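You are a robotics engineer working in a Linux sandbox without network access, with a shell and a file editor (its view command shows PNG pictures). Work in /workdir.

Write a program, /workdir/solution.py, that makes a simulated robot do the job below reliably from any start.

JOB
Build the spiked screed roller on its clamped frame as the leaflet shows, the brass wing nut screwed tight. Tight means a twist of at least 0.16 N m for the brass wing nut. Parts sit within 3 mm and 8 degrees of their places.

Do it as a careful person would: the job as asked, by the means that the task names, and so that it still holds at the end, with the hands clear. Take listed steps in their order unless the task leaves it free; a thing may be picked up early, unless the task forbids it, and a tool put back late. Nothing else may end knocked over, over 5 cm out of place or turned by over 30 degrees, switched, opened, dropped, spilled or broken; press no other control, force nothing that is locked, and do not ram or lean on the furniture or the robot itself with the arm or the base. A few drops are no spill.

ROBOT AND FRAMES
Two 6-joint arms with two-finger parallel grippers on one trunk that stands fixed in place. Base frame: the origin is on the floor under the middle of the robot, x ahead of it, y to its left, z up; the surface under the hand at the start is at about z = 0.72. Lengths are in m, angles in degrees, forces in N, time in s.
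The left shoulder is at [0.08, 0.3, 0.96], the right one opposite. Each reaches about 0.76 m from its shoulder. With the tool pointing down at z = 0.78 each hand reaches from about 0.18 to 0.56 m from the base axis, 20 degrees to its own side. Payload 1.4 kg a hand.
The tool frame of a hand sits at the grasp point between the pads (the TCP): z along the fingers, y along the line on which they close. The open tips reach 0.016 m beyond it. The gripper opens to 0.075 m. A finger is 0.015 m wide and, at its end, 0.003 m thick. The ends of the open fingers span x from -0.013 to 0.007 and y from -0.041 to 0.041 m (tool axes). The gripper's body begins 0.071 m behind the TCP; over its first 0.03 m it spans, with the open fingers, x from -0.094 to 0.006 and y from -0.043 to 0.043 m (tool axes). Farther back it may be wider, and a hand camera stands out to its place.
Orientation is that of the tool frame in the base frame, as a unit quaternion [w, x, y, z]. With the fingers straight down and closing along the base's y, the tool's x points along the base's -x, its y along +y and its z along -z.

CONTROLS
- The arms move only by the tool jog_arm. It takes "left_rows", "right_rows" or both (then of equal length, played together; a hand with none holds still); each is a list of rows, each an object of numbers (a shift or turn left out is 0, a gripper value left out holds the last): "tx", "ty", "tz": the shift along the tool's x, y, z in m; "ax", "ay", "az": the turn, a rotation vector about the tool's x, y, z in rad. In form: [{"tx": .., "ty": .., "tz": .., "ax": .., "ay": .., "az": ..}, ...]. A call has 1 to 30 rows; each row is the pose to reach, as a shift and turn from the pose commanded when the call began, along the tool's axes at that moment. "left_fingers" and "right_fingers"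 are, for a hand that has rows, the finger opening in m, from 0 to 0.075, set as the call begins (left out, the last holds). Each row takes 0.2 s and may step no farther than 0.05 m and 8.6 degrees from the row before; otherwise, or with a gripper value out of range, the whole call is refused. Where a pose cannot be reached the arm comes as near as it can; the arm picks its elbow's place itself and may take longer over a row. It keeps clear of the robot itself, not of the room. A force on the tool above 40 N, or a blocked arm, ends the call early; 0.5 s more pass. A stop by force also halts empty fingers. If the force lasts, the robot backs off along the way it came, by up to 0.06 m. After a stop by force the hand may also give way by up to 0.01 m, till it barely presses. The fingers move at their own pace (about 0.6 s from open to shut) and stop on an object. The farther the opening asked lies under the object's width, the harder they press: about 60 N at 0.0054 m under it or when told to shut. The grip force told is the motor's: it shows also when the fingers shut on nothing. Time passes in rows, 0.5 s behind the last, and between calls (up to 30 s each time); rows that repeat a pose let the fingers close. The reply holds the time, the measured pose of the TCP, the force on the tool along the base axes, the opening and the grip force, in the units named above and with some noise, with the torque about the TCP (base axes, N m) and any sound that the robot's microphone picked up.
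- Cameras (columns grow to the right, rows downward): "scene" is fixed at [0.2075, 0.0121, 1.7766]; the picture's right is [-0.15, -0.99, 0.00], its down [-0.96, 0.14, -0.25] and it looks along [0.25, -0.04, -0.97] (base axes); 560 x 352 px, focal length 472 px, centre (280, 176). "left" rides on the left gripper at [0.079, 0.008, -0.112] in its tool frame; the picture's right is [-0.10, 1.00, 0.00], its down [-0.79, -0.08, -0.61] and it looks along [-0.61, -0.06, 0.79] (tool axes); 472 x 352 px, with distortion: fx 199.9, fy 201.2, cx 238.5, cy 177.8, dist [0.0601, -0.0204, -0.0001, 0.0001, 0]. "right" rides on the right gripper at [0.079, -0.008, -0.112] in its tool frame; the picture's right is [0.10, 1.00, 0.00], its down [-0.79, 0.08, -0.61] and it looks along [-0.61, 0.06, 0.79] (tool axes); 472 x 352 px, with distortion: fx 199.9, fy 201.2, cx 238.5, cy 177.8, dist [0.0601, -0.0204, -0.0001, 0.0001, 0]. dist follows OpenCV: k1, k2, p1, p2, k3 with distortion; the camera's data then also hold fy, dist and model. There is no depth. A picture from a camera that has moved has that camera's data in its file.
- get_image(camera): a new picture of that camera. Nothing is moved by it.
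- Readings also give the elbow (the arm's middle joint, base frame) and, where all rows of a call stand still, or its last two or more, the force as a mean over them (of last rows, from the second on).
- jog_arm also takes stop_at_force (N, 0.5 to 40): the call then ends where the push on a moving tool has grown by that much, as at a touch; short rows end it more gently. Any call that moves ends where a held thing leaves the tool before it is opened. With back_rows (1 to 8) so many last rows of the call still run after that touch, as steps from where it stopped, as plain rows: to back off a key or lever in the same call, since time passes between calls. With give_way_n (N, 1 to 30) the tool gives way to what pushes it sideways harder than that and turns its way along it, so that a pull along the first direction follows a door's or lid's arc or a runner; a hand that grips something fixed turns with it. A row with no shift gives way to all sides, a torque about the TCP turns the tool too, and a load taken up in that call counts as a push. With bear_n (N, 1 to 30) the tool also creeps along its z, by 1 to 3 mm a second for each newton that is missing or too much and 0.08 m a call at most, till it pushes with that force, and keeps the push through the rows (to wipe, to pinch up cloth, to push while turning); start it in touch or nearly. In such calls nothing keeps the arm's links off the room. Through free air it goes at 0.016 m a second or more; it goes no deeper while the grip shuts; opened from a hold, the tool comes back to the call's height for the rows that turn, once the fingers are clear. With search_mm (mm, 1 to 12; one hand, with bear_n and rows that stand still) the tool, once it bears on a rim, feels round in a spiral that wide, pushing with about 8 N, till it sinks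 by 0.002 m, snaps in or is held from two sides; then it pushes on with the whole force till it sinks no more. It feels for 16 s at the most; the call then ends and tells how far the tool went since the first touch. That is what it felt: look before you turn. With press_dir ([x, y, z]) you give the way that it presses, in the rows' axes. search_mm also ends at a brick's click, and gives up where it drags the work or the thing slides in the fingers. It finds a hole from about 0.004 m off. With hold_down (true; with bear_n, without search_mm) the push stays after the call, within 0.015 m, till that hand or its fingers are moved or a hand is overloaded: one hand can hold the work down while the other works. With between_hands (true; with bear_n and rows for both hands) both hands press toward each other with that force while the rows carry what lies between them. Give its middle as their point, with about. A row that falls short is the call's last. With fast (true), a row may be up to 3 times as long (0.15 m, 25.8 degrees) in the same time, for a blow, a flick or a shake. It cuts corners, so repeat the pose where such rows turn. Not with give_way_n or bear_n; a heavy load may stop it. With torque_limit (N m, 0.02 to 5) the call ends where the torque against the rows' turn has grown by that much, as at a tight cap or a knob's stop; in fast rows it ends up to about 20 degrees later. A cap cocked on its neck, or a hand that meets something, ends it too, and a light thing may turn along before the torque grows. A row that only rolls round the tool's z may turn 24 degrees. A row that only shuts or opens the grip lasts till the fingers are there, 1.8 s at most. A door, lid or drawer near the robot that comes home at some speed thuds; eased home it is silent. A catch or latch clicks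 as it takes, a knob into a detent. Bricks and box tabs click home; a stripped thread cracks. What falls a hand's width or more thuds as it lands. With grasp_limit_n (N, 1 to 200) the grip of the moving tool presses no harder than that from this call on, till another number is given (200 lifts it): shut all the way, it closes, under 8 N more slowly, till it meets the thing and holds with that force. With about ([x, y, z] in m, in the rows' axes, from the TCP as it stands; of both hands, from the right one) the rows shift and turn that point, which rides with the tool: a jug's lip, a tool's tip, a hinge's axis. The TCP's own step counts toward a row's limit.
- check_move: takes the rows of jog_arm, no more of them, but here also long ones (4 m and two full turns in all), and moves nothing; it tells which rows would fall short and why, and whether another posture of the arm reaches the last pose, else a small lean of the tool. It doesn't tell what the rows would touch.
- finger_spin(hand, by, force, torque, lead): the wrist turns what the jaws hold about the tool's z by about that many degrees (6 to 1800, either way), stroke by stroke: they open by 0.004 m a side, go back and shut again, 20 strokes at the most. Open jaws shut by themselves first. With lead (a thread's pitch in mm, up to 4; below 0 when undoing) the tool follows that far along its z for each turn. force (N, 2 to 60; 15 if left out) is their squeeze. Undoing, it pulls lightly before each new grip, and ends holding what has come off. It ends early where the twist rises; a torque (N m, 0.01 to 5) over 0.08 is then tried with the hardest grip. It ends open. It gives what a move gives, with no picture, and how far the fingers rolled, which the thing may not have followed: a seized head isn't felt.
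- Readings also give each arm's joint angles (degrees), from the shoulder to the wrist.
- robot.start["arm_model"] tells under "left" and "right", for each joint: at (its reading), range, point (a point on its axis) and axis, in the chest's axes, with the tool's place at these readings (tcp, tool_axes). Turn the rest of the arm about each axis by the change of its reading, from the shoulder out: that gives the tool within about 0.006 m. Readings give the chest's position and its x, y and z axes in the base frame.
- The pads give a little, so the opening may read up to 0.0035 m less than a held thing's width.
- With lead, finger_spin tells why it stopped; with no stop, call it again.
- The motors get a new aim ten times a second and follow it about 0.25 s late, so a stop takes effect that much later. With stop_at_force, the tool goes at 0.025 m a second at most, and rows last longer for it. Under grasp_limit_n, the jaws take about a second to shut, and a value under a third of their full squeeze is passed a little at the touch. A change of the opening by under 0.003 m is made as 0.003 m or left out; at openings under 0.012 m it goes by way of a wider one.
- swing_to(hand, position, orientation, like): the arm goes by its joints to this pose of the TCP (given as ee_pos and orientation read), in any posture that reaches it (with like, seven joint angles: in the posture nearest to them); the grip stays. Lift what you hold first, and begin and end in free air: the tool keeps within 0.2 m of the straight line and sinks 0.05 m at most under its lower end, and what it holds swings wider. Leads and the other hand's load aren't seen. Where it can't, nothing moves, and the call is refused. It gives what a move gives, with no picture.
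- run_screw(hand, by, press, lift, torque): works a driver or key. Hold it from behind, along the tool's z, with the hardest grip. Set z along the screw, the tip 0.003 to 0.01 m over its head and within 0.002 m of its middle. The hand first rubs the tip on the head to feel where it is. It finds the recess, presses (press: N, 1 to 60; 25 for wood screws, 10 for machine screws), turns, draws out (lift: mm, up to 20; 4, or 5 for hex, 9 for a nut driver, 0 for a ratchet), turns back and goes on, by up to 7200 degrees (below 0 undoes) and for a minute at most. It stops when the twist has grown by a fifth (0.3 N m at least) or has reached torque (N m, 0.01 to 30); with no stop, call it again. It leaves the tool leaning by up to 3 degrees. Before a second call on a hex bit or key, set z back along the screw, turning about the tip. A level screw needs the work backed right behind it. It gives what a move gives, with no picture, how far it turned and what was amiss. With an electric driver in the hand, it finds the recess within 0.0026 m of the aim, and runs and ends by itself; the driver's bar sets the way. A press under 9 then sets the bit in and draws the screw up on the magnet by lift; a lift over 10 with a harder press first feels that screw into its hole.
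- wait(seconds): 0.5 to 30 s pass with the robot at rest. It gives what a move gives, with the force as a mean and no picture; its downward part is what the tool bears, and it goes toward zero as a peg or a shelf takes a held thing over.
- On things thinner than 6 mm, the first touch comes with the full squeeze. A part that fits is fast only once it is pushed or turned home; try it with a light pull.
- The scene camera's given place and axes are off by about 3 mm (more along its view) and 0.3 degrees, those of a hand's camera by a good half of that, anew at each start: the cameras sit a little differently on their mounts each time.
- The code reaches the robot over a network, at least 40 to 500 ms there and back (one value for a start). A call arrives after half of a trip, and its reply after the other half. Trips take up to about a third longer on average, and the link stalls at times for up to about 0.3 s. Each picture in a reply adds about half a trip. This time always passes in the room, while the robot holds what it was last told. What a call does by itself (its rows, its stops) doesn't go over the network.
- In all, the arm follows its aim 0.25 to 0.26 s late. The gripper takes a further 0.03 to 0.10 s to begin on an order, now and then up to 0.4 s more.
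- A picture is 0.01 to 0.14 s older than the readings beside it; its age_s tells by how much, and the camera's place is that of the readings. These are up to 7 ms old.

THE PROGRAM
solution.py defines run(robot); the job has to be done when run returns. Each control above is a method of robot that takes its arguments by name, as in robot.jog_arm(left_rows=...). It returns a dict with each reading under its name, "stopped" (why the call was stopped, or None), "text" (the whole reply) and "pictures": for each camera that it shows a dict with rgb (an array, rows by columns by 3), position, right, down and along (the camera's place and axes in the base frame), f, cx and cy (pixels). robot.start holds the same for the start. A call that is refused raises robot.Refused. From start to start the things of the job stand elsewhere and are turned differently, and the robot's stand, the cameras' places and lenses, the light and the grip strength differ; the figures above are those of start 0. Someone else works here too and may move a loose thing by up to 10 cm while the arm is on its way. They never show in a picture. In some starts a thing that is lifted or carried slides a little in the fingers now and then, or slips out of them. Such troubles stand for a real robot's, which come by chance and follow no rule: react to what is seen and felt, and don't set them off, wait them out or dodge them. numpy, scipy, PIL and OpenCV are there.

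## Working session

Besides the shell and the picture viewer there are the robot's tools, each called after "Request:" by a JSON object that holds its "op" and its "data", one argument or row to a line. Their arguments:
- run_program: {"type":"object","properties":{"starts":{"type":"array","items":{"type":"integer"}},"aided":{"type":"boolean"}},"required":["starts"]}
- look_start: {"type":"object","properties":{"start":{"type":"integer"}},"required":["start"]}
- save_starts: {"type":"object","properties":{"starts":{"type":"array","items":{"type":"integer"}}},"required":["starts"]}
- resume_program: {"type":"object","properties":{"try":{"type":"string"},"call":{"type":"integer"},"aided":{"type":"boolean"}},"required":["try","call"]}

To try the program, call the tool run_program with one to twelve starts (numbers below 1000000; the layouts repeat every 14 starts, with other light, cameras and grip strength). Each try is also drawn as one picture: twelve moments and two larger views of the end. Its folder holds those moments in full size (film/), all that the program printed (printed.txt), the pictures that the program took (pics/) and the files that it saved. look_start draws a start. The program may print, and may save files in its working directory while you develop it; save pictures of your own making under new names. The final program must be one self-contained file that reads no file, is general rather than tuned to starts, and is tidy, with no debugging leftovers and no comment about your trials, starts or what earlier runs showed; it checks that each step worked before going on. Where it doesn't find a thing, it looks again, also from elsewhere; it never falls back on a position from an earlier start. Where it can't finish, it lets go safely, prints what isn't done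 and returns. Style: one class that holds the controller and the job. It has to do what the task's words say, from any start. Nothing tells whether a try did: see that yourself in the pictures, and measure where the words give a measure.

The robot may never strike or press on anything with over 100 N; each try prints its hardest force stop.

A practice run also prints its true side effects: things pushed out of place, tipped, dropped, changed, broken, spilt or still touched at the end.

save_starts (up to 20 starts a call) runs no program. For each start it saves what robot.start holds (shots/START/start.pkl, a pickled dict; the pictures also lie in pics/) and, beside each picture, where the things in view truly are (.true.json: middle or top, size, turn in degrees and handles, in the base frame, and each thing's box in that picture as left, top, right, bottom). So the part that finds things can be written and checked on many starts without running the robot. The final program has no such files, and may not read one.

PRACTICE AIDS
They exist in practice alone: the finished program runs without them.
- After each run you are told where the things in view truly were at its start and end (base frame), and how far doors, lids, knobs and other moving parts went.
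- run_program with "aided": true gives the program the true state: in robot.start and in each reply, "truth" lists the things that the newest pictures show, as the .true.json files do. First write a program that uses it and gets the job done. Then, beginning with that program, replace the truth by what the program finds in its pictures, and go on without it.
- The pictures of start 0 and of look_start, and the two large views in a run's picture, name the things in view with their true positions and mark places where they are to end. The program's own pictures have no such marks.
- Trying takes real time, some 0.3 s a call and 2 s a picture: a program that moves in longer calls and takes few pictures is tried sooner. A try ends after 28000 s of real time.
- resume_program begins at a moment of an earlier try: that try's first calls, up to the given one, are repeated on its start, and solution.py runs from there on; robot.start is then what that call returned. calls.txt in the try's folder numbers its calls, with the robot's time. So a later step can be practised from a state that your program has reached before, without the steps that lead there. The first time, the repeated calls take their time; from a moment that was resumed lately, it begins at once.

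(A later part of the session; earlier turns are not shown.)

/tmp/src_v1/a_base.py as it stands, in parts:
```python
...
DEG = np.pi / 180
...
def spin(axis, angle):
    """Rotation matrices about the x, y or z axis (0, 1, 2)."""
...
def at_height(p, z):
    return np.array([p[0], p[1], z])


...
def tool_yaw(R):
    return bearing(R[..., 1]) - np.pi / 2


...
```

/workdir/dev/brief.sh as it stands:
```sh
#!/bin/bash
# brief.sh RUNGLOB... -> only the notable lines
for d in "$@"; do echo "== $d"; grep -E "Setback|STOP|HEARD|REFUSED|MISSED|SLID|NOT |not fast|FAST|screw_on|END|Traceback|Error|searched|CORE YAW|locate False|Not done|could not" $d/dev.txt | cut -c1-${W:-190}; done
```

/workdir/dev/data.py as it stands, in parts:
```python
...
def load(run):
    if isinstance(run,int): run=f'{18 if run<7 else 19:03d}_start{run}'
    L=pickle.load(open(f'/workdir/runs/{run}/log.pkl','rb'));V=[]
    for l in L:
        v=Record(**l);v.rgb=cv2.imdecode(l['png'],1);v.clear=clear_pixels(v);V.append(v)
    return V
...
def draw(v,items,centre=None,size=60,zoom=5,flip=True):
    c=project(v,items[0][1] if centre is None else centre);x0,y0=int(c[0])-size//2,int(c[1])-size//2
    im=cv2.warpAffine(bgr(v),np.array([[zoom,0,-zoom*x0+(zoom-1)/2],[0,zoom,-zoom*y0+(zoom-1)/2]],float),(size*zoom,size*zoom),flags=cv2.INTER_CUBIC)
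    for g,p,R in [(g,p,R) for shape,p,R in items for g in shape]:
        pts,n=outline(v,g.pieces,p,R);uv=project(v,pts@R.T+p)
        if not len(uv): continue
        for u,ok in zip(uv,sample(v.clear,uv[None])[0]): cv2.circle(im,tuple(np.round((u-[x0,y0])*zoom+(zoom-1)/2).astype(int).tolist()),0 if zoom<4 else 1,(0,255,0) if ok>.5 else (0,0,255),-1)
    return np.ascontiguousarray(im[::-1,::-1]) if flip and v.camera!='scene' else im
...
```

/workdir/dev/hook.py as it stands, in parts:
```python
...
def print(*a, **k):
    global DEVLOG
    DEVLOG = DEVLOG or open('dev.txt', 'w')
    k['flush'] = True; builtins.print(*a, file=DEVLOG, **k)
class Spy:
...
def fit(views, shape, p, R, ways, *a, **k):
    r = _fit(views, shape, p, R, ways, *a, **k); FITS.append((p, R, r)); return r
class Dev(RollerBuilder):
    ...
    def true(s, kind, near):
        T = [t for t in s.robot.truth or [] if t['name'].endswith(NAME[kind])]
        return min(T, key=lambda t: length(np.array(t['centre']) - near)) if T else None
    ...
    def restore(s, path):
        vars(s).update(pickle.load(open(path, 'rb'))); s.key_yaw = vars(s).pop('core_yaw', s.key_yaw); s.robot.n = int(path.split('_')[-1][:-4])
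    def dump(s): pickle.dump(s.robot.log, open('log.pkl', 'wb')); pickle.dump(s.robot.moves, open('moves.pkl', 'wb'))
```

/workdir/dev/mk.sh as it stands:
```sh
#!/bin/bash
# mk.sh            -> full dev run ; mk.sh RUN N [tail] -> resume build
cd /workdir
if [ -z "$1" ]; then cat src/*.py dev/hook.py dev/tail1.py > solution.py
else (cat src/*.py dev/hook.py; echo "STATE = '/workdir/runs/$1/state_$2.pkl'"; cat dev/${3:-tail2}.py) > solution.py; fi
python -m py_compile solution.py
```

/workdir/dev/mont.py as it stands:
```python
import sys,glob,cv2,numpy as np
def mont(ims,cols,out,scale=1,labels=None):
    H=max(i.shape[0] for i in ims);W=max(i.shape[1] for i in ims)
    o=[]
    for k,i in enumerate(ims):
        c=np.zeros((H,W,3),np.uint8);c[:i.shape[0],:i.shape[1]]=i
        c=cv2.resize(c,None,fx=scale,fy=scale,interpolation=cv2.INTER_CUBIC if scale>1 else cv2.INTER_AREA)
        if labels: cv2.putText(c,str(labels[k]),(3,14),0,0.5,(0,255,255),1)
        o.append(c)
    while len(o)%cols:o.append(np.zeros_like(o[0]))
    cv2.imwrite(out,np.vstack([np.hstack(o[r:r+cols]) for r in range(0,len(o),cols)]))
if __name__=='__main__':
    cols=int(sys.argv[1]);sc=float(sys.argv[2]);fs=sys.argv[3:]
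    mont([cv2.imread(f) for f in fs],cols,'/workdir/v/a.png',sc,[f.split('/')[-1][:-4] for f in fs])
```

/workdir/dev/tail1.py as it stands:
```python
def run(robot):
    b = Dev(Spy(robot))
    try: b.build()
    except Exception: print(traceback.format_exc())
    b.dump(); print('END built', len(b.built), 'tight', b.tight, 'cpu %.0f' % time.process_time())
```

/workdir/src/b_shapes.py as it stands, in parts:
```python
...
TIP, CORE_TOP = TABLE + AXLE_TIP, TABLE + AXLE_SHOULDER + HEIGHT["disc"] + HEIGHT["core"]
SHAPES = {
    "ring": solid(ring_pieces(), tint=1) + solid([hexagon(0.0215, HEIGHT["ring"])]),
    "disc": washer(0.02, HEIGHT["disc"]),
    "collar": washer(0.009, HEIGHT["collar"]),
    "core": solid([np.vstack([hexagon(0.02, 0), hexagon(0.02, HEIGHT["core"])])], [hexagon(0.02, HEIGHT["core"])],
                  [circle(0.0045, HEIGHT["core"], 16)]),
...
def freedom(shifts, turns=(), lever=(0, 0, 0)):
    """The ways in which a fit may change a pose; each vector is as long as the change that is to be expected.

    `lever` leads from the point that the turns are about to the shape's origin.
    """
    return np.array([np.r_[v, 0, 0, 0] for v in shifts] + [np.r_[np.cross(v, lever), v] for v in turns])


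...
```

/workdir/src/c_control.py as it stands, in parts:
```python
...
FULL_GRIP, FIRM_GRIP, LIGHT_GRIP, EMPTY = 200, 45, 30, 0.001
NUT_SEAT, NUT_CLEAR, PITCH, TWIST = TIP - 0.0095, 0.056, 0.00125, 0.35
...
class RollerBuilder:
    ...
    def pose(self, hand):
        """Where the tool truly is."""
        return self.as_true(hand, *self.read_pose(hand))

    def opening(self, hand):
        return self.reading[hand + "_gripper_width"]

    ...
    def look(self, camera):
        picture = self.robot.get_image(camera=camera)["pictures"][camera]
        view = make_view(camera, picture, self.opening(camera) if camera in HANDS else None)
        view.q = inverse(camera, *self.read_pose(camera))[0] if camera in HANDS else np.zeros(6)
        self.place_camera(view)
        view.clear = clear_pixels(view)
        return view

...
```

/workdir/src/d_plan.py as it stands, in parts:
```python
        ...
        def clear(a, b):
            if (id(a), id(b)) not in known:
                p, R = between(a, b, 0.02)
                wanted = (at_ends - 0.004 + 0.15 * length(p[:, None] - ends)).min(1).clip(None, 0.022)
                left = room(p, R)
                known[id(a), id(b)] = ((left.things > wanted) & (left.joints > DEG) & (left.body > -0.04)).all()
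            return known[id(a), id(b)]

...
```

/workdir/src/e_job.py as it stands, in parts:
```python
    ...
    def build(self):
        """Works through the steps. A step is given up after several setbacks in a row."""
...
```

Request:
{"op": "run_program", "data": {
  "starts": [1,2,3,4],
  "aided": true
}}

```text
start 1: the program ran to its end; ended at 1132 s after 585 calls; force stops 0; side effects: none; picture: runs/043_start1/film.png
truly, at the start (base frame, m): six-sided core middle [0.526, -0.189, 0.798], turned -88.0 degrees; spike ring middle [0.405, 0.155, 0.728], turned -117.0 degrees; spike ring middle [0.293, 0.177, 0.728], turned 63.0 degrees; spike ring middle [0.56, -0.032, 0.728], turned -152.0 degrees; spike ring middle [0.368, -0.032, 0.728], turned 18.0 degrees; spike ring middle [0.478, 0.058, 0.728], turned -106.0 degrees; spike ring middle [0.286, 0.062, 0.728], turned 154.0 degrees; spike ring middle [0.498, -0.273, 0.728], turned 73.0 degrees; spike ring middle [0.542, 0.157, 0.728], turned -94.0 degrees; end disc middle [0.338, -0.38, 0.726], turned 70.0 degrees; end disc middle [0.42, -0.287, 0.726], turned -127.0 degrees; steel collar middle [0.318, -0.147, 0.725], turned 157.0 degrees; brass wing nut middle [0.261, -0.163, 0.728], turned 22.0 degrees; square walnut block middle [0.363, 0.292, 0.73], turned -91.0 degrees; short walnut block middle [0.433, 0.275, 0.73], turned -89.0 degrees; long walnut block middle [0.363, 0.395, 0.73], turned -89.0 degrees
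truly, at the end (base frame, m): six-sided core middle [0.408, -0.1, 0.838], turned -61.0 degrees; spike ring middle [0.408, -0.1, 0.829], turned -121.0 degrees; spike ring middle [0.408, -0.1, 0.861], turned -1.0 degrees; spike ring middle [0.409, -0.1, 0.893], turned -121.0 degrees; spike ring middle [0.408, -0.1, 0.877], turned 119.0 degrees; spike ring middle [0.408, -0.1, 0.814], turned -61.0 degrees; spike ring middle [0.408, -0.1, 0.798], turned 119.0 degrees; spike ring middle [0.408, -0.1, 0.782], turned 59.0 degrees; spike ring middle [0.408, -0.1, 0.845], turned -121.0 degrees; end disc middle [0.408, -0.1, 0.768], turned 161.0 degrees; end disc middle [0.408, -0.1, 0.908], turned -37.0 degrees; steel collar middle [0.408, -0.1, 0.919], turned 157.0 degrees; brass wing nut middle [0.408, -0.1, 0.936], turned 51.0 degrees; blue mailer left front ear middle [0.265, -0.643, 0.721], turned to -0.0 degrees (shut 90.0, open 0.0); long walnut block middle [0.293, 0.395, 0.73], turned -90.0 degrees; blue mailer left inner wall middle [0.346, -0.564, 0.721], turned to -0.0 degrees (shut 90.0, open 0.0)
truly, parts that move: blue mailer left inner wall turns from 90 (shut) to 0 (open) degrees: -0 at the start, -0 to -0 on the way, -0 at the end; blue mailer left wall top turns from 90 (shut) to 0 (open) degrees: -0 at the start, -0 to -0 on the way, -0 at the end; blue mailer left front ear turns from 90 (shut) to 0 (open) degrees: -0 at the start, -0 to -0 on the way, -0 at the end

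start 2: the program ran to its end; ended at 990 s after 592 calls; force stops 0; side effects: none; picture: runs/043_start2/film.png
truly, at the start (base frame, m): six-sided core middle [0.591, 0.018, 0.798], turned -83.0 degrees; spike ring middle [0.398, 0.105, 0.728], turned 107.0 degrees; spike ring middle [0.326, 0.29, 0.728], turned -100.0 degrees; spike ring middle [0.442, -0.09, 0.728], turned 170.0 degrees; spike ring middle [0.434, 0.29, 0.728], turned 30.0 degrees; spike ring middle [0.402, -0.006, 0.728], turned -103.0 degrees; spike ring middle [0.573, 0.288, 0.728], turned 105.0 degrees; spike ring middle [0.34, 0.196, 0.728], turned -11.0 degrees; spike ring middle [0.552, 0.172, 0.728], turned -6.0 degrees; end disc middle [0.318, -0.013, 0.726], turned -99.0 degrees; end disc middle [0.53, -0.191, 0.726], turned -137.0 degrees; steel collar middle [0.521, -0.059, 0.725], turned -53.0 degrees; brass wing nut middle [0.356, -0.148, 0.728], turned -90.0 degrees; blue mailer left inner wall middle [0.396, -0.414, 0.721], turned to -0.0 degrees (shut 90.0, open 0.0); short walnut block middle [0.343, 0.425, 0.73], turned -91.0 degrees; square walnut block middle [0.413, 0.442, 0.73], turned -91.0 degrees
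truly, at the end (base frame, m): spike ring middle [0.458, 0.05, 0.861], turned 128.0 degrees; spike ring middle [0.458, 0.05, 0.829], turned -111.0 degrees; spike ring middle [0.458, 0.05, 0.782], turned -171.0 degrees; spike ring middle [0.458, 0.05, 0.845], turned -52.0 degrees; spike ring middle [0.458, 0.05, 0.798], turned -111.0 degrees; spike ring middle [0.458, 0.05, 0.893], turned 129.0 degrees; spike ring middle [0.458, 0.05, 0.814], turned -51.0 degrees; spike ring middle [0.458, 0.05, 0.877], turned 8.0 degrees; end disc middle [0.457, 0.05, 0.908], turned -91.0 degrees; end disc middle [0.458, 0.051, 0.768], turned -29.0 degrees; steel collar middle [0.459, 0.05, 0.919], turned -72.0 degrees; brass wing nut middle [0.458, 0.05, 0.939], turned 42.0 degrees; blue mailer left front ear middle [0.315, -0.493, 0.721], turned to -0.0 degrees (shut 90.0, open 0.0); long walnut block middle [0.343, 0.545, 0.73], turned -90.0 degrees; blue mailer front wall middle [0.314, -0.6, 0.721], turned to 0.0 degrees (shut 90.0, open 0.0); short walnut block middle [0.343, 0.425, 0.73], turned -91.0 degrees
truly, parts that move: blue mailer left inner wall turns from 90 (shut) to 0 (open) degrees: -0 at the start, -0 to -0 on the way, -0 at the end; blue mailer left wall top turns from 90 (shut) to 0 (open) degrees: -0 at the start, -0 to -0 on the way, -0 at the end; blue mailer left front ear turns from 90 (shut) to 0 (open) degrees: -0 at the start, -0 to -0 on the way, -0 at the end; blue mailer front wall turns from 90 (shut) to 0 (open) degrees: 0 at the start, 0 to 0 on the way, 0 at the end; blue mailer left outer wall turns from 90 (shut) to 0 (open) degrees: -0 at the start, -0 to -0 on the way, -0 at the end

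start 3: the program ran to its end; ended at 1341 s after 756 calls; force stops 0; side effects: none; picture: runs/043_start3/film.png
truly, at the start (base frame, m): six-sided core middle [0.457, -0.191, 0.798], turned -79.0 degrees; spike ring middle [0.353, -0.025, 0.728], turned 80.0 degrees; spike ring middle [0.284, 0.075, 0.728], turned -8.0 degrees; spike ring middle [0.265, -0.279, 0.728], turned -53.0 degrees; spike ring middle [0.284, 0.163, 0.728], turned 71.0 degrees; spike ring middle [0.587, -0.148, 0.728], turned 120.0 degrees; spike ring middle [0.383, 0.116, 0.728], turned -62.0 degrees; spike ring middle [0.46, -0.02, 0.728], turned -45.0 degrees; spike ring middle [0.593, 0.069, 0.728], turned -57.0 degrees; end disc middle [0.25, -0.016, 0.726], turned 174.0 degrees; end disc middle [0.569, -0.236, 0.726], turned 0.0 degrees; brass wing nut middle [0.32, -0.18, 0.728], turned -111.0 degrees; square walnut block middle [0.363, 0.292, 0.73], turned -91.0 degrees; short walnut block middle [0.433, 0.275, 0.73], turned -89.0 degrees; long walnut block middle [0.363, 0.395, 0.73], turned -89.0 degrees; long walnut block middle [0.433, 0.395, 0.73], turned -90.0 degrees
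truly, at the end (base frame, m): spike ring middle [0.407, -0.101, 0.861], turned 119.0 degrees; spike ring middle [0.407, -0.101, 0.782], turned -61.0 degrees; spike ring middle [0.407, -0.101, 0.845], turned -121.0 degrees; spike ring middle [0.407, -0.101, 0.829], turned -1.0 degrees; spike ring middle [0.407, -0.101, 0.877], turned 59.0 degrees; spike ring middle [0.407, -0.101, 0.798], turned -61.0 degrees; spike ring middle [0.408, -0.1, 0.893], turned -1.0 degrees; spike ring middle [0.407, -0.101, 0.814], turned -61.0 degrees; end disc middle [0.408, -0.099, 0.908], turned -166.0 degrees; end disc middle [0.408, -0.1, 0.768], turned -69.0 degrees; steel collar middle [0.408, -0.1, 0.919], turned 150.0 degrees; brass wing nut middle [0.408, -0.1, 0.936], turned -160.0 degrees; peg block middle [0.452, -0.192, 0.74], turned -79.0 degrees; blue mailer left front ear middle [0.265, -0.643, 0.721], turned to -0.0 degrees (shut 90.0, open 0.0); blue mailer left inner wall middle [0.346, -0.564, 0.721], turned to -0.0 degrees (shut 90.0, open 0.0); blue mailer left wall top middle [0.346, -0.597, 0.721], turned to -0.0 degrees (shut 90.0, open 0.0)
truly, parts that move: blue mailer left inner wall turns from 90 (shut) to 0 (open) degrees: -0 at the start, -0 to -0 on the way, -0 at the end; blue mailer left front ear turns from 90 (shut) to 0 (open) degrees: -0 at the start, -0 to -0 on the way, -0 at the end; blue mailer left outer wall turns from 90 (shut) to 0 (open) degrees: -0 at the start, -0 to -0 on the way, -0 at the end; blue mailer left wall top turns from 90 (shut) to 0 (open) degrees: -0 at the start, -0 to -0 on the way, -0 at the end

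start 4: the program ran to its end; ended at 1359 s after 696 calls; force stops 0; side effects: none; picture: runs/043_start4/film.png
truly, at the start (base frame, m): six-sided core middle [0.585, 0.01, 0.798], turned -70.0 degrees; spike ring middle [0.406, -0.075, 0.728], turned -130.0 degrees; spike ring middle [0.319, 0.319, 0.728], turned 162.0 degrees; spike ring middle [0.412, 0.384, 0.728], turned 77.0 degrees; spike ring middle [0.383, 0.145, 0.728], turned -25.0 degrees; spike ring middle [0.543, 0.266, 0.728], turned -99.0 degrees; spike ring middle [0.662, 0.286, 0.728], turned -123.0 degrees; spike ring middle [0.665, 0.14, 0.728], turned -107.0 degrees; spike ring middle [0.447, 0.264, 0.728], turned -75.0 degrees; end disc middle [0.399, 0.066, 0.726], turned 89.0 degrees; end disc middle [0.329, 0.052, 0.726], turned -108.0 degrees; steel collar middle [0.477, -0.055, 0.725], turned 78.0 degrees; brass wing nut middle [0.298, 0.144, 0.728], turned 163.0 degrees; blue mailer left inner wall middle [0.396, -0.364, 0.721], turned to -0.0 degrees (shut 90.0, open 0.0); blue mailer left wall top middle [0.396, -0.397, 0.721], turned to -0.0 degrees (shut 90.0, open 0.0); blue mailer left outer wall middle [0.396, -0.431, 0.721], turned to -0.0 degrees (shut 90.0, open 0.0)
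truly, at the end (base frame, m): spike ring middle [0.458, 0.1, 0.798], turned -121.0 degrees; spike ring middle [0.458, 0.1, 0.861], turned 179.0 degrees; spike ring middle [0.458, 0.1, 0.877], turned 119.0 degrees; spike ring middle [0.458, 0.1, 0.782], turned -121.0 degrees; spike ring middle [0.458, 0.1, 0.814], turned -121.0 degrees; spike ring middle [0.458, 0.1, 0.845], turned -121.0 degrees; spike ring middle [0.458, 0.1, 0.893], turned -61.0 degrees; spike ring middle [0.458, 0.1, 0.829], turned -121.0 degrees; end disc middle [0.458, 0.1, 0.768], turned 26.0 degrees; end disc middle [0.458, 0.1, 0.908], turned -108.0 degrees; steel collar middle [0.458, 0.1, 0.919], turned 82.0 degrees; brass wing nut middle [0.458, 0.1, 0.936], turned 170.0 degrees; blue mailer front wall middle [0.314, -0.55, 0.721], turned to 0.0 degrees (shut 90.0, open 0.0); short walnut block middle [0.343, 0.475, 0.73], turned -91.0 degrees; long walnut block middle [0.343, 0.595, 0.73], turned -90.0 degrees; blue mailer left front ear middle [0.315, -0.443, 0.721], turned to -0.0 degrees (shut 90.0, open 0.0)
truly, parts that move: blue mailer left inner wall turns from 90 (shut) to 0 (open) degrees: -0 at the start, -0 to -0 on the way, -0 at the end; blue mailer left wall top turns from 90 (shut) to 0 (open) degrees: -0 at the start, -0 to -0 on the way, -0 at the end; blue mailer left outer wall turns from 90 (shut) to 0 (open) degrees: -0 at the start, -0 to -0 on the way, -0 at the end; blue mailer front wall turns from 90 (shut) to 0 (open) degrees: 0 at the start, 0 to 0 on the way, 0 at the end; blue mailer left front ear turns from 90 (shut) to 0 (open) degrees: -0 at the start, -0 to -0 on the way, -0 at the end; blue mailer right front ear turns from 90 (shut) to 0 (open)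 degrees: -0 at the start, -0 to -0 on the way, -0 at the end
```

```bash
cd /workdir; dev/brief.sh runs/043_*
```

```text
== runs/043_start1
[515 906s] screw_on True raked to [ 0.3  0.8 -3.3] then [ 0.2 -0.7 -3. ] [961.5, 959.9, 961.6, 961.0] off 20 tilt 28 axle 0.24 at -0.1
  STOP 575 jog_arm stopped in row 15 (right hand): the torque grew by the amount asked; the commanded pose is now the measured one
[577 1120s] FAST idle -0.03 before 0.27 now 0.89 turned 0.3 w 0.0139 wound 1988
END built 13 tight True cpu 110
== runs/043_start2
[468 692s] SLID ['0.32', '0.49'] change [-1.  -0.1 -2.2] [ 0.4 -0.8  0. ] vs truth [-0.2  1.9 -0.6] tilt 89/90 dyaw 1
[498 750s] screw_on False raked to [ -5.9   6.7 -12.3] then [ -5.9   6.7 -12.3] [948.6] off 21 tilt 38 axle 0.22 at 0.9
[509 776s] screw_on False raked to [ -6.8   8.4 -13. ] then [ -6.8   8.4 -13. ] [948.0] off 21 tilt 38 axle 0.16 at -0.3
[521 808s] screw_on True raked to [-0.4  0.5 -5. ] then [-0.7  0.3 -5.6] [955.2, 953.4, 955.0, 954.3] off 21 tilt 38 axle 0.26 at -1.1
Setback: the fingers missed the nut
Setback: there is no clear way to park the left hand
Setback: there is no clear way to park the left hand
Setback: there is no clear way to park the left hand
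Setback: there is no clear way to park the left hand
Setback: there is no clear way to park the left hand
Not done: tightening the nut
END built 13 tight False cpu 108
== runs/043_start3
[100 146s] MISSED close look 0.05 [ 0.   1.4 -2.5] widths [0.0519] lead [0. 0. 0.]
Setback: the disc is not where it was
  REFUSED 108 swing_to it found no way there; nothing moved
[146 200s] searched [('ring', [381.0, 116.0], '0.20'), ('ring', [281.0, 163.0], '0.20'), ('ring', [351.0, -24.0], '0.19'), ('ring', [457.0, -19.0], '0.18'), ('ring', [282.0, 75.0], '0.18'), 
  HEARD 177 thud
[508 829s] NOT ON t-13.2,20.8 t-15.9,-2.1 to 0.9188 of 0.9140 in 2 calls
[565 912s] locate False score 0.52/0.52 moved [ 0.6 -0.3  0. ] vs truth [ 0.1  1.8 -0.2] tilt 91/90 dyaw 5
[578 927s] SLID ['0.33', '0.40'] change [-1.5  0.8 -2.8] [-1.6 -2.9 -0. ] vs truth [ 1.2  1.4 -1.2] tilt 88/90 dyaw 3
[590 950s] locate False score 0.22/0.54 moved [ 0.3 -3.1  0. ] vs truth [0.4 1.2 0.5] tilt 0/0 dyaw 1
[617 1003s] screw_on True raked to [-1.2  0.5 -4.2] then [-1.4  0.1 -4.1] [956.3, 957.9, 960.0, 959.0] off 18 tilt 37 axle 0.42 at 1.1
  STOP 735 jog_arm stopped in row 2 (left hand): the held thing left the tool; the commanded pose is now the measured one
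Setback: the fingers missed the nut
Setback: there is no clear way to park the left hand
Setback: there is no clear way to park the left hand
Setback: there is no clear way to park the left hand
Setback: there is no clear way to park the left hand
Setback: there is no clear way to park the left hand
The hand could not be cleared away: there is no clear way to park the left hand
Not done: tightening the nut
END built 13 tight False cpu 133
== runs/043_start4
[147 244s] NOT ON t-19.0,32.5 t-28.2,4.4 to 0.9149 of 0.7740 in 2 calls
[179 309s] MISSED close look 0.07 [-0.  -0.9  0.1] widths [0.0702] lead [0. 0. 0.]
[182 312s] locate False score 0.02/0.58 moved [-38.5  70.9   0. ] vs truth [ 1.1 -2.2  0. ] tilt 0/0 dyaw 0
[509 926s] MISSED close look 0.51 [-0.   0.1 -4.2] widths [0.0126, 0.0522] lead [0. 0. 0.]
[512 928s] locate False score 0.01/0.58 moved [-28.    0.4   4.2] vs truth [-0.3  0.7 -0.1] tilt 120/120 dyaw -2
[552 986s] MISSED close look 0.51 [-0.   0.9  0.7] widths [0.0, 0.0526] lead [0. 0. 0.]
[555 989s] locate False score 0.03/0.60 moved [-34.3  10.7   4.2] vs truth [-1.1 -0.5 -0.1] tilt 120/120 dyaw -0
  STOP 594 jog_arm stopped in row 4 (left hand): the held thing left the tool; the commanded pose is now the measured one
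Setback: a move was stopped: stopped in row 4 (left hand): the held thing left the tool; the commanded pose is now the measured one
[604 1077s] locate False score 0.17/0.57 moved [2.1 4.9 0. ] vs truth [-0.9  0.6  0.5] tilt 0/0 dyaw 0
[625 1128s] screw_on True raked to [-0.  -0.9 -2.5] then [ 1.6 -1.3 -1.9] [955.9, 958.5, 960.4, 959.9] off 16 tilt 42 axle 0.34 at -0.8
  STOP 686 jog_arm stopped in row 15 (left hand): the torque grew by the amount asked; the commanded pose is now the measured one
[688 1347s] FAST idle 0.03 before 0.25 now 0.91 turned 0.5 w 0.0140 wound 1986
END built 13 tight True cpu 141
```

```bash
cd /workdir; tail -n 45 runs/043_start2/dev.txt | cut -c1-200; tail -n 60 runs/043_start2/calls.txt | cut -c1-200
```

```text
[396 595s] approach disc left fit yaw -40 tilt 35 cost 0.5 [320.1 -12.4 720. ]
[397 595s] locate True score 0.70/0.70 moved [ 0.8 -0.2  0. ] vs truth [2.1 1.6 0. ] tilt 0/0
[408 608s] picked close look 0.71 [-0.   1.   0.2] widths [0.0386] lead [ 0.2 -0.5 -0. ]
[411 611s] held ['0.62'] change [ 0.   1.  -0.2] [0. 0. 0.] vs truth [ 2.4  1.4 -1. ] tilt 0/0
[413 619s] sweep disc left [ -0.5  -0.2 -12.9] yaw -32 off -0 tilt 35 axle 0.32 at 0.2
[417 624s] slid on t0.3,2.8 t0.5,-3.8 to 0.9024 of 0.9020 in 4 calls
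[422 628s] SEATED disc [('0.47', array([ 0.6,  0.8, -0.4]))] [(0.893, 'ring'), (0.908, 'disc')]
[422 628s] checkpoint 11 cpu 94
[425 634s] approach collar left fit yaw -10 tilt 35 cost 0.7 [523.2 -58.4 720. ]
[426 634s] locate True score 0.69/0.69 moved [-0.7 -1.   0. ] vs truth [1.3 0.  0. ] tilt 0/0
[436 646s] picked close look 0.72 [-0.   1.3 -0.2] widths [0.0168] lead [-1.4  0.   0.7]
[441 650s] held ['0.64'] change [-0.   1.1  0.4] [ 0. -0. -0.] vs truth [ 0.1  1.1 -0.4] tilt 0/0
[445 660s] sweep collar left [-0.8 -0.3 -9.8] yaw -30 off 2 tilt 35 axle 0.44 at 0.2
[449 670s] slid on *-21 t-1.1,2.7 t-1.6,-4.2 to 0.9143 of 0.9140 in 4 calls
[454 674s] SEATED collar [('0.49', array([ 0.7,  1. , -0.8]))] [(0.908, 'disc'), (0.919, 'llar')]
[454 674s] checkpoint 12 cpu 96
[457 681s] approach nut left raise yaw -180 tilt -25 cost 3.7 [ 369.1 -147.6  728. ]
[458 681s] locate True score 0.52/0.52 moved [2.5 1.2 0. ] vs truth [-0.1  0.9  0. ] tilt 90/90 dyaw 0
[467 692s] picked close look 0.25 [-0.  -0.7 -2.7] widths [0.0386] lead [-0.5  0.9 -3.5]
[468 692s] SLID ['0.32', '0.49'] change [-1.  -0.1 -2.2] [ 0.4 -0.8  0. ] vs truth [-0.2  1.9 -0.6] tilt 89/90 dyaw 1
[476 709s] set down nut [384.7 -74.1 720. ] upright
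[479 714s] approach nut left fit yaw 30 tilt 40 cost 1.9 [384.7 -74.1 720. ]
[480 714s] locate True score 0.56/0.56 moved [0.6 5.5 0. ] vs truth [ 1.2 -0.8  0.5] tilt 0/0 dyaw 0
[488 724s] picked close look 0.54 [0.  0.3 0.1] widths [0.0023] lead [-1.1  0.4 -3. ]
[492 729s] held [] change [0. 0. 0.] [0. 0. 0.] vs truth [ 2.3 -0.1 -3.4] tilt 0/1 dyaw -1
[498 750s] screw_on False raked to [ -5.9   6.7 -12.3] then [ -5.9   6.7 -12.3] [948.6] off 21 tilt 38 axle 0.22 at 0.9
[503 755s] held [] change [0. 0. 0.] [0. 0. 0.] vs truth [ 1.5 -1.8 -3.7] tilt 0/1 dyaw -1
[509 776s] screw_on False raked to [ -6.8   8.4 -13. ] then [ -6.8   8.4 -13. ] [948.0] off 21 tilt 38 axle 0.16 at -0.3
[514 780s] held [] change [0. 0. 0.] [0. 0. 0.] vs truth [ 1.1 -1.7 -3.5] tilt 1/1 dyaw -1
[521 808s] screw_on True raked to [-0.4  0.5 -5. ] then [-0.7  0.3 -5.6] [955.2, 953.4, 955.0, 954.3] off 21 tilt 38 axle 0.26 at -1.1
[526 814s] SEATED nut [('0.41', array([-0.5, -0.8,  0.5]))] [(0.919, 'llar'), (0.943, ' nut')]
[526 814s] checkpoint 13 cpu 102
Setback: the fingers missed the nut
[563 947s] checkpoint 13 cpu 103
Setback: there is no clear way to park the left hand
[568 953s] checkpoint 13 cpu 104
Setback: there is no clear way to park the left hand
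[573 960s] checkpoint 13 cpu 105
Setback: there is no clear way to park the left hand
[578 967s] checkpoint 13 cpu 106
Setback: there is no clear way to park the left hand
[583 974s] checkpoint 13 cpu 107
Setback: there is no clear way to park the left hand
Not done: tightening the nut
END built 13 tight False cpu 108
533 826.0 s jog_arm
534 831.9 s jog_arm
535 834.6 s jog_arm
536 840.3 s jog_arm
537 842.0 s jog_arm
538 847.7 s jog_arm
539 850.7 s jog_arm
540 856.4 s jog_arm
541 857.7 s jog_arm
542 863.5 s jog_arm
543 866.5 s jog_arm
544 872.3 s jog_arm
545 873.6 s jog_arm
546 879.3 s jog_arm
547 882.2 s jog_arm
548 888.0 s jog_arm
549 889.3 s jog_arm
550 895.2 s jog_arm
551 898.1 s jog_arm
552 903.9 s jog_arm
553 905.2 s jog_arm
554 911.1 s jog_arm
555 914.0 s jog_arm
556 919.9 s jog_arm
557 921.4 s jog_arm
558 927.2 s jog_arm
559 930.3 s jog_arm
560 936.0 s jog_arm
561 937.5 s jog_arm
562 943.2 s jog_arm
563 946.9 s jog_arm
564 948.2 s jog_arm
565 949.4 s jog_arm
566 950.7 s jog_arm
567 952.0 s jog_arm
568 953.4 s jog_arm
569 955.0 s jog_arm
570 956.4 s jog_arm
571 957.6 s jog_arm
572 958.9 s jog_arm
573 960.2 s jog_arm
574 961.6 s jog_arm
575 963.0 s jog_arm
576 964.3 s jog_arm
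577 965.6 s jog_arm
578 966.8 s jog_arm
579 968.5 s jog_arm
580 969.8 s jog_arm
581 971.1 s jog_arm
582 972.4 s jog_arm
583 973.7 s jog_arm
584 975.3 s jog_arm
585 976.6 s jog_arm
586 978.0 s jog_arm
587 979.2 s jog_arm
588 980.5 s jog_arm
589 982.1 s jog_arm
590 982.5 s check_move
591 989.2 s jog_arm
592 990.1 s jog_arm
```

View /workdir/runs/043_start2/film.png

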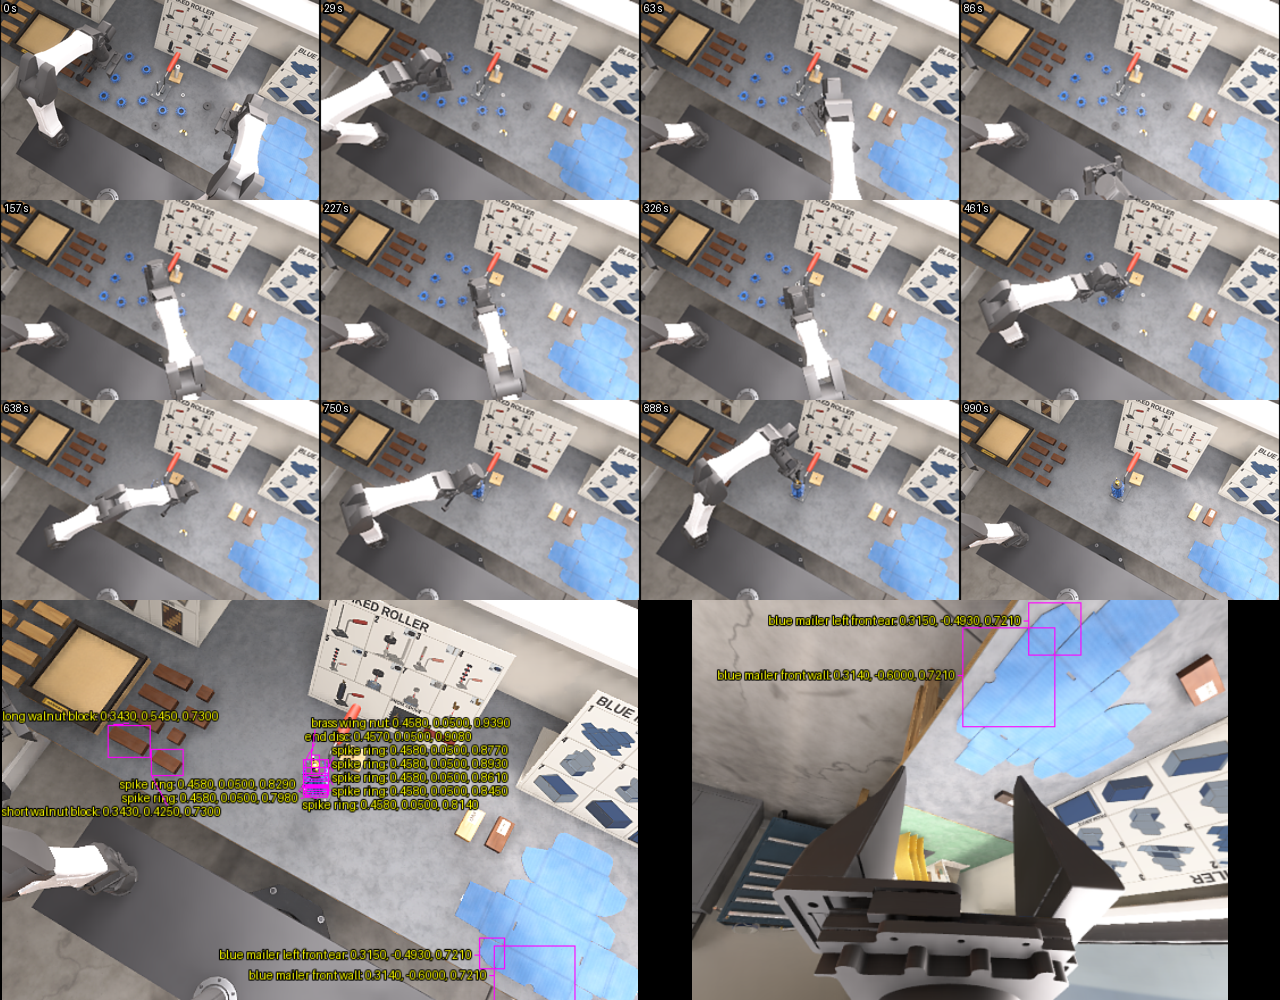

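```bash
cd /workdir; cat > dev/tail3.py <<'EOF'
class Dev2(Dev):
    def grip(s, hand, opening, force=FULL_GRIP):
        if opening == NUT_CLEAR and s.opening(hand) < .04: s.shot()
        if opening == 0: s.shot()
        return Dev.grip(s, hand, opening, force)
    def shot(s):
        v = s.look(s.hand); t = s.true('nut', s.frame.p); p, R = s.pose(s.hand); A = spin(2, tool_yaw(R))
        print('      tool-axle', (p - at_height(s.frame.p, TIP)) @ A * 1000, 'aim', (s.aim[s.hand][0] - at_height(s.frame.p, TIP)) @ A * 1000, 'lead', s.lead[s.hand] @ A * 1000, t and (t['centre'], t['yaw']), 'key %.0f' % (s.key_yaw / DEG))
    def recover(s): raise SystemError
def run(robot):
    b = Dev2(Spy(robot)); b.restore(STATE)
    try: b.build()
    except Exception: print(traceback.format_exc()[-200:])
    b.dump(); print('END built', len(b.built), 'tight', b.tight, 'cpu %.0f' % time.process_time())
EOF
touch /tmp/verbose; dev/mk.sh 043_start2 526 tail3
```

```text
(no output)
```

Request:
{"op": "resume_program", "data": {
  "try": "043_start2",
  "call": 526,
  "aided": true
}}

```text
start 2: the program ran to its end; ended at 1038 s after 96 calls; force stops 0; side effects: none; picture: runs/044_start2/film.png
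truly, at the start (base frame, m): six-sided core middle [0.591, 0.018, 0.798], turned -83.0 degrees; spike ring middle [0.398, 0.105, 0.728], turned 107.0 degrees; spike ring middle [0.326, 0.29, 0.728], turned -100.0 degrees; spike ring middle [0.442, -0.09, 0.728], turned 170.0 degrees; spike ring middle [0.434, 0.29, 0.728], turned 30.0 degrees; spike ring middle [0.402, -0.006, 0.728], turned -103.0 degrees; spike ring middle [0.573, 0.288, 0.728], turned 105.0 degrees; spike ring middle [0.34, 0.196, 0.728], turned -11.0 degrees; spike ring middle [0.552, 0.172, 0.728], turned -6.0 degrees; end disc middle [0.318, -0.013, 0.726], turned -99.0 degrees; end disc middle [0.53, -0.191, 0.726], turned -137.0 degrees; steel collar middle [0.521, -0.059, 0.725], turned -53.0 degrees; brass wing nut middle [0.356, -0.148, 0.728], turned -90.0 degrees; blue mailer left inner wall middle [0.396, -0.414, 0.721], turned to -0.0 degrees (shut 90.0, open 0.0); short walnut block middle [0.343, 0.425, 0.73], turned -91.0 degrees; square walnut block middle [0.413, 0.442, 0.73], turned -91.0 degrees
truly, at the end (base frame, m): spike ring middle [0.458, 0.05, 0.861], turned 128.0 degrees; spike ring middle [0.458, 0.05, 0.829], turned -111.0 degrees; spike ring middle [0.458, 0.05, 0.782], turned -171.0 degrees; spike ring middle [0.458, 0.05, 0.845], turned -52.0 degrees; spike ring middle [0.458, 0.05, 0.798], turned -111.0 degrees; spike ring middle [0.458, 0.05, 0.893], turned 129.0 degrees; spike ring middle [0.458, 0.05, 0.814], turned -51.0 degrees; spike ring middle [0.458, 0.05, 0.877], turned 8.0 degrees; end disc middle [0.457, 0.05, 0.908], turned -91.0 degrees; end disc middle [0.458, 0.051, 0.768], turned -29.0 degrees; steel collar middle [0.459, 0.05, 0.919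], turned -72.0 degrees; brass wing nut middle [0.458, 0.05, 0.936], turned -10.0 degrees; long walnut block middle [0.343, 0.545, 0.73], turned -90.0 degrees; blue mailer left front ear middle [0.315, -0.493, 0.721], turned to -0.0 degrees (shut 90.0, open 0.0); blue mailer front wall middle [0.314, -0.6, 0.721], turned to 0.0 degrees (shut 90.0, open 0.0); short walnut block middle [0.343, 0.425, 0.73], turned -91.0 degrees
truly, parts that move: blue mailer left inner wall turns from 90 (shut) to 0 (open) degrees: -0 at the start, -0 to -0 on the way, -0 at the end; blue mailer left wall top turns from 90 (shut) to 0 (open) degrees: -0 at the start, -0 to -0 on the way, -0 at the end; blue mailer left front ear turns from 90 (shut) to 0 (open) degrees: -0 at the start, -0 to -0 on the way, -0 at the end; blue mailer front wall turns from 90 (shut) to 0 (open) degrees: 0 at the start, 0 to 0 on the way, 0 at the end; blue mailer left outer wall turns from 90 (shut) to 0 (open) degrees: -0 at the start, -0 to -0 on the way, -0 at the end
```

```bash
cd /workdir; cut -c1-170 runs/044_start2/dev.txt | head -n 70; grep frame runs/043_start2/dev.txt
```

```text
      tool-axle [-69.8  -0.3  68.3] aim [-70.   -0.2  68.5] lead [ 0.8 -0.7  1.1] ([0.458, 0.05, 0.943], -80.0) key -80
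[528 816s]   grip 0.056: before Mz -0.01 yaw -32 w 0.0165, after Mz 0.02 w 0.0563
      tool-axle [-9.9 -0.5 17.2] aim [-10.6   0.1  15.8] lead [0.1 0.6 0.2] ([0.458, 0.05, 0.943], -80.0) key -80
[534 824s]   grip 0.000: before Mz 0.02 yaw -70 w 0.0563, after Mz 0.01 w 0.0139
      tool-axle [-10.7   0.   16. ] aim [-10.6   0.   15.8] lead [-0.3  0.5  0.2] ([0.458, 0.05, 0.943], -122.0) key -117
[537 828s]   grip 0.056: before Mz 0.07 yaw -107 w 0.0139, after Mz 0.04 w 0.0563
      tool-axle [-10.2   1.1  16.2] aim [-10.6  -0.   15.7] lead [ 0.5 -0.3  0.2] ([0.458, 0.05, 0.943], -122.0) key -117
[540 837s]   grip 0.000: before Mz -0.02 yaw 43 w 0.0563, after Mz -0.06 w 0.0145
      tool-axle [-8.2  0.3 16. ] aim [-10.6   0.   15.7] lead [-0.3  0.5  0.2] ([0.458, 0.05, 0.943], 92.0) key -87
[543 844s]   grip 0.056: before Mz 0.05 yaw -107 w 0.0139, after Mz 0.04 w 0.0565
      tool-axle [-9.8 -1.2 15.7] aim [-10.6   0.   15.2] lead [-0.3 -1.9 -0.5] ([0.458, 0.05, 0.943], 92.0) key -87
[547 854s]   grip 0.000: before Mz 0.00 yaw 43 w 0.0565, after Mz 0.01 w 0.0142
      tool-axle [-8.7  0.8 13.4] aim [-10.6   0.   15.2] lead [ 1.2  1.5 -0.5] ([0.458, 0.05, 0.942], -88.0) key -85
[550 862s]   grip 0.056: before Mz 0.07 yaw -107 w 0.0142, after Mz 0.02 w 0.0563
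      tool-axle [-10.3  -1.   14.3] aim [-10.6  -0.   14.5] lead [-0.3 -1.9 -0.5] ([0.458, 0.05, 0.942], -88.0) key -85
[553 871s]   grip 0.000: before Mz -0.05 yaw 43 w 0.0563, after Mz 0.03 w 0.0142
      tool-axle [-8.7  0.7 13.5] aim [-10.6  -0.1  14.5] lead [ 1.2  1.5 -0.5] ([0.458, 0.05, 0.941], 91.0) key -85
[556 878s]   grip 0.056: before Mz 0.07 yaw -107 w 0.0142, after Mz -0.03 w 0.0563
      tool-axle [-10.7   0.4  13.6] aim [-10.6  -0.   13.9] lead [-0.3 -1.9 -0.5] ([0.458, 0.05, 0.941], 91.0) key -85
[559 887s]   grip 0.000: before Mz -0.01 yaw 43 w 0.0563, after Mz -0.10 w 0.0142
      tool-axle [-10.7   1.1  12.3] aim [-10.6  -0.   13.9] lead [ 1.2  1.5 -0.5] ([0.458, 0.05, 0.941], -89.0) key -85
[562 894s]   grip 0.056: before Mz 0.04 yaw -107 w 0.0142, after Mz 0.01 w 0.0557
      tool-axle [-10.9  -0.9  12.6] aim [-10.6  -0.   13.3] lead [ 0.9 -1.3 -0.5] ([0.458, 0.05, 0.941], -88.0) key -85
[566 904s]   grip 0.000: before Mz 0.02 yaw 43 w 0.0557, after Mz -0.01 w 0.0142
      tool-axle [-9.7  0.5 10.6] aim [-10.6  -0.1  13.3] lead [-0.1  1.5 -0.5] ([0.458, 0.05, 0.94], 91.0) key -85
[569 912s]   grip 0.056: before Mz 0.00 yaw -107 w 0.0142, after Mz -0.02 w 0.0565
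      tool-axle [-9.8 -0.4 13.1] aim [-10.6   0.   12.7] lead [-0.9 -1.4 -1. ] ([0.458, 0.05, 0.94], 91.0) key -85
[573 922s]   grip 0.000: before Mz -0.01 yaw 43 w 0.0565, after Mz 0.02 w 0.0142
      tool-axle [-9.2  0.5 11.5] aim [-10.6  -0.   12.7] lead [ 1.4  0.8 -1. ] ([0.458, 0.05, 0.94], -88.0) key -85
[576 929s]   grip 0.056: before Mz 0.02 yaw -107 w 0.0142, after Mz -0.03 w 0.0560
      tool-axle [-10.6  -0.4  12.4] aim [-10.6   0.   12. ] lead [-0.9 -1.4 -1. ] ([0.458, 0.05, 0.94], -88.0) key -85
[579 938s]   grip 0.000: before Mz 0.00 yaw 43 w 0.0560, after Mz 0.02 w 0.0139
      tool-axle [-9.7  0.8 11.7] aim [-10.6  -0.   12. ] lead [ 1.4  0.8 -1. ] ([0.458, 0.05, 0.939], 91.0) key -85
[582 946s]   grip 0.056: before Mz 0.06 yaw -107 w 0.0139, after Mz 0.00 w 0.0560
      tool-axle [-11.   -0.1  10.9] aim [-10.6  -0.   11.4] lead [-0.9 -1.4 -1. ] ([0.458, 0.05, 0.939], 92.0) key -85
[585 954s]   grip 0.000: before Mz -0.05 yaw 43 w 0.0560, after Mz -0.01 w 0.0142
      tool-axle [-9.2  0.4  9.6] aim [-10.6  -0.   11.4] lead [ 1.4  0.8 -1. ] ([0.458, 0.05, 0.938], -89.0) key -85
[588 962s]   grip 0.056: before Mz 0.02 yaw -107 w 0.0142, after Mz -0.03 w 0.0563
      tool-axle [-10.5  -0.1  10.4] aim [-10.6  -0.   10.8] lead [-0.9 -1.4 -1. ] ([0.458, 0.05, 0.938], -89.0) key -85
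[591 971s]   grip 0.000: before Mz -0.05 yaw 43 w 0.0563, after Mz -0.04 w 0.0142
      tool-axle [-7.8  0.2  8. ] aim [-10.6  -0.   10.8] lead [ 1.4  0.8 -1. ] ([0.458, 0.05, 0.938], 92.0) key -85
[594 979s]   grip 0.056: before Mz 0.04 yaw -107 w 0.0142, after Mz -0.02 w 0.0563
      tool-axle [-11.3   0.1   8.7] aim [-10.6   0.   10.2] lead [-0.9 -1.4 -1. ] ([0.458, 0.05, 0.938], 92.0) key -85
[597 988s]   grip 0.000: before Mz -0.02 yaw 43 w 0.0563, after Mz 0.02 w 0.0142
      tool-axle [-11.    0.7   8.5] aim [-10.6   0.   10.2] lead [ 1.4  0.8 -1. ] ([0.458, 0.05, 0.937], -89.0) key -85
[600 995s]   grip 0.056: before Mz 0.05 yaw -107 w 0.0142, after Mz 0.02 w 0.0563
      tool-axle [-10.8   0.2   9.2] aim [-10.6  -0.    9.5] lead [-0.9 -1.4 -1. ] ([0.458, 0.05, 0.937], -88.0) key -85
[603 1004s]   grip 0.000: before Mz 0.00 yaw 43 w 0.0563, after Mz -0.04 w 0.0142
      tool-axle [-9.1  0.3  8.5] aim [-10.6  -0.    9.5] lead [ 1.4  0.8 -1. ] ([0.458, 0.05, 0.936], 92.0) key -85
[606 1012s]   grip 0.056: before Mz 0.05 yaw -107 w 0.0142, after Mz 0.01 w 0.0560
      tool-axle [-9.5  0.2  9. ] aim [-10.6   0.    8.9] lead [-0.9 -1.4 -1. ] ([0.458, 0.05, 0.936], 92.0) key -85
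[609 1021s]   grip 0.000: before Mz -0.05 yaw 43 w 0.0560, after Mz 0.01 w 0.0142
  STOP 610 jog_arm stopped in row 14 (left hand): the torque grew by the amount asked; the commanded pose is now the measured one
      tool-axle [-9.9 -0.7  8.5] aim [-9.9 -0.7  8.5] lead [ 1.  -1.2 -1. ] ([0.458, 0.05, 0.936], -10.0) key -85
[612 1026s]   grip 0.000: before Mz 0.16 yaw -29 w 0.0142, after Mz 0.32 w 0.0139
[613 1027s] FAST idle -0.05 before 0.16 now 0.75 turned 0.5 w 0.0139 wound 1985
      tool-axle [-9.7 -0.6  8.4] aim [-10.6   0.3   8.9] lead [ 1.1 -1.2 -1. ] ([0.458, 0.05, 0.936], -10.0) key -8
[615 1029s]   grip 0.056: before Mz 0.75 yaw -30 w 0.0139, after Mz 0.06 w 0.0563
[619 1032s] SEATED nut [('0.34', array([ 0.2,  0.3, -0.5]))] [(0.919, 'llar'), (0.936, ' nut')]
[620 1034s]   grip 0.070: before Mz -0.01 yaw -33 w 0.0563, after Mz 0.00 w 0.0705
The roller is built and its nut is tight.
END built 13 tight True cpu 3
frame [459.9  50.4 720. ] [('ri', 0.26), ('ri', 0.25), ('ri', 0.22), ('ri', 0.22), ('ri', 0.21), ('ri', 0.21), ('ri', 0.19), ('ri', 0.17), ('co', 0.31), ('di', 0.38), ('di', 0.31), ('nu', 0.09), ('co', 0.31)]
```

```bash
cd /workdir; cat > dev/t_x.py <<'EOF'
exec(open('/workdir/dev/data.py').read())
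ims=[]
for v in load('044_start2'):
    if v.tag!='shot': continue
    p,R=v.tool; A=spin(2,tool_yaw(R))
    t=[t for t in v.truth if t['name'].endswith('wing nut')][0]
    P=at_height(v.frame['p'],t['centre'][2]-.0105); Q=spin(2,t['yaw']*DEG)
    v.clear[:]=1
    f=fit([v],SHAPES['nut'],P,Q,freedom([0.001*R[:,1],0.0015*Z],[2*DEG*Z]),stiffness=.01)
    if v.opening>.04: print(v.n,'yaw %.0f'%(tool_yaw(R)/DEG),'%.2f'%f.score,(f.p-P)@A*1000)
    ims.append(draw(v,[(SHAPES['nut'],P,Q)],P+.008*Z,80,4))
ims=ims[1:7]+ims[-10:-4]
cv2.imwrite('v/a.png',np.vstack([np.hstack(ims[i:i+4]) for i in range(0,12,4)]))
EOF
python dev/t_x.py; tail -n 22 runs/043_start3/dev.txt | cut -c1-200 | head -n 12; sed -n '/nut/p' runs/043_start4/dev.txt | cut -c1-190
```

```text
533 yaw -70 0.46 [-0.    0.6  -0.38]
539 yaw 43 0.58 [ 0.   -0.28 -0.58]
546 yaw 43 0.56 [-0.   -0.22 -1.01]
552 yaw 43 0.57 [-0.   -0.39 -0.55]
558 yaw 43 0.56 [-0.   -0.17 -0.46]
565 yaw 43 0.56 [ 0.    0.01 -0.81]
572 yaw 43 0.56 [ 0.   -0.28 -0.71]
578 yaw 43 0.56 [ 0.   -0.27 -1.2 ]
584 yaw 43 0.55 [-0.   -0.47 -1.01]
590 yaw 43 0.56 [ 0.   -0.37 -0.41]
596 yaw 43 0.55 [ 0.   -0.33 -1.28]
602 yaw 43 0.56 [-0.   -0.36 -0.88]
608 yaw 43 0.55 [ 0.   -0.25 -0.66]
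[592 954s] approach nut left fit yaw -71 tilt 40 cost 1.7 [366.9  23.8 720. ]
[593 954s] locate True score 0.51/0.52 moved [-0.8 -1.   0. ] vs truth [-1.2  0.1  0.5] tilt 0/0 dyaw 0
[604 967s] picked close look 0.53 [-0.  -1.4  0. ] widths [0.0022] lead [-0.4  0.   0.3]
[608 972s] held [] change [0. 0. 0.] [0. 0. 0.] vs truth [-2.6  2.1 -2.1] tilt 0/1 dyaw 0
[617 1003s] screw_on True raked to [-1.2  0.5 -4.2] then [-1.4  0.1 -4.1] [956.3, 957.9, 960.0, 959.0] off 18 tilt 37 axle 0.42 at 1.1
[622 1009s] SEATED nut [('0.51', array([-0.5, -0.4,  1.1]))] [(0.919, 'llar'), (0.943, ' nut')]
[622 1009s] checkpoint 13 cpu 129
  STOP 735 jog_arm stopped in row 2 (left hand): the held thing left the tool; the commanded pose is now the measured one
Setback: the fingers missed the nut
[735 1310s] checkpoint 13 cpu 130
Setback: there is no clear way to park the left hand
[739 1316s] checkpoint 13 cpu 131
[498 910s] approach nut left raise yaw 74 tilt -20 cost 1.1 [294.6 131.7 728. ]
[511 928s] approach nut left raise yaw 74 tilt -20 cost 0.2 [295.1 133.  728. ]
[523 940s] approach nut left shift yaw -24 tilt 0 cost 12.8 [286.9 106.3 732.2]
[539 966s] set down nut [340.7 231.  728. ] lying
[542 972s] approach nut left raise yaw -6 tilt -25 cost 0.8 [340.7 231.  728. ]
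[554 989s] approach nut left raise yaw -7 tilt -20 cost 0.2 [339.4 230.1 728. ]
[558 996s] approach nut left shift yaw -76 tilt -10 cost 12.6 [306.7 244.9 732.2]
[576 1024s] set down nut [311.6 324.6 728. ] lying
[579 1030s] approach nut left raise yaw -49 tilt -20 cost 0.6 [311.6 324.6 728. ]
[601 1073s] set down nut [393.2 263.9 720. ] upright
[603 1077s] approach nut left fit yaw 73 tilt 30 cost 1.9 [393.2 263.9 720. ]
[606 1082s] approach nut left fit yaw 1 tilt 45 cost 1.9 [389.1 267.4 720. ]
[630 1135s] SEATED nut [('0.44', array([-1.3, -2.3,  1.7]))] [(0.919, 'llar'), (0.943, ' nut')]
[693 1352s] SEATED nut [('0.42', array([-1.4, -2.4,  1.9]))] [(0.919, 'llar'), (0.936, ' nut')]
The roller is built and its nut is tight.
```

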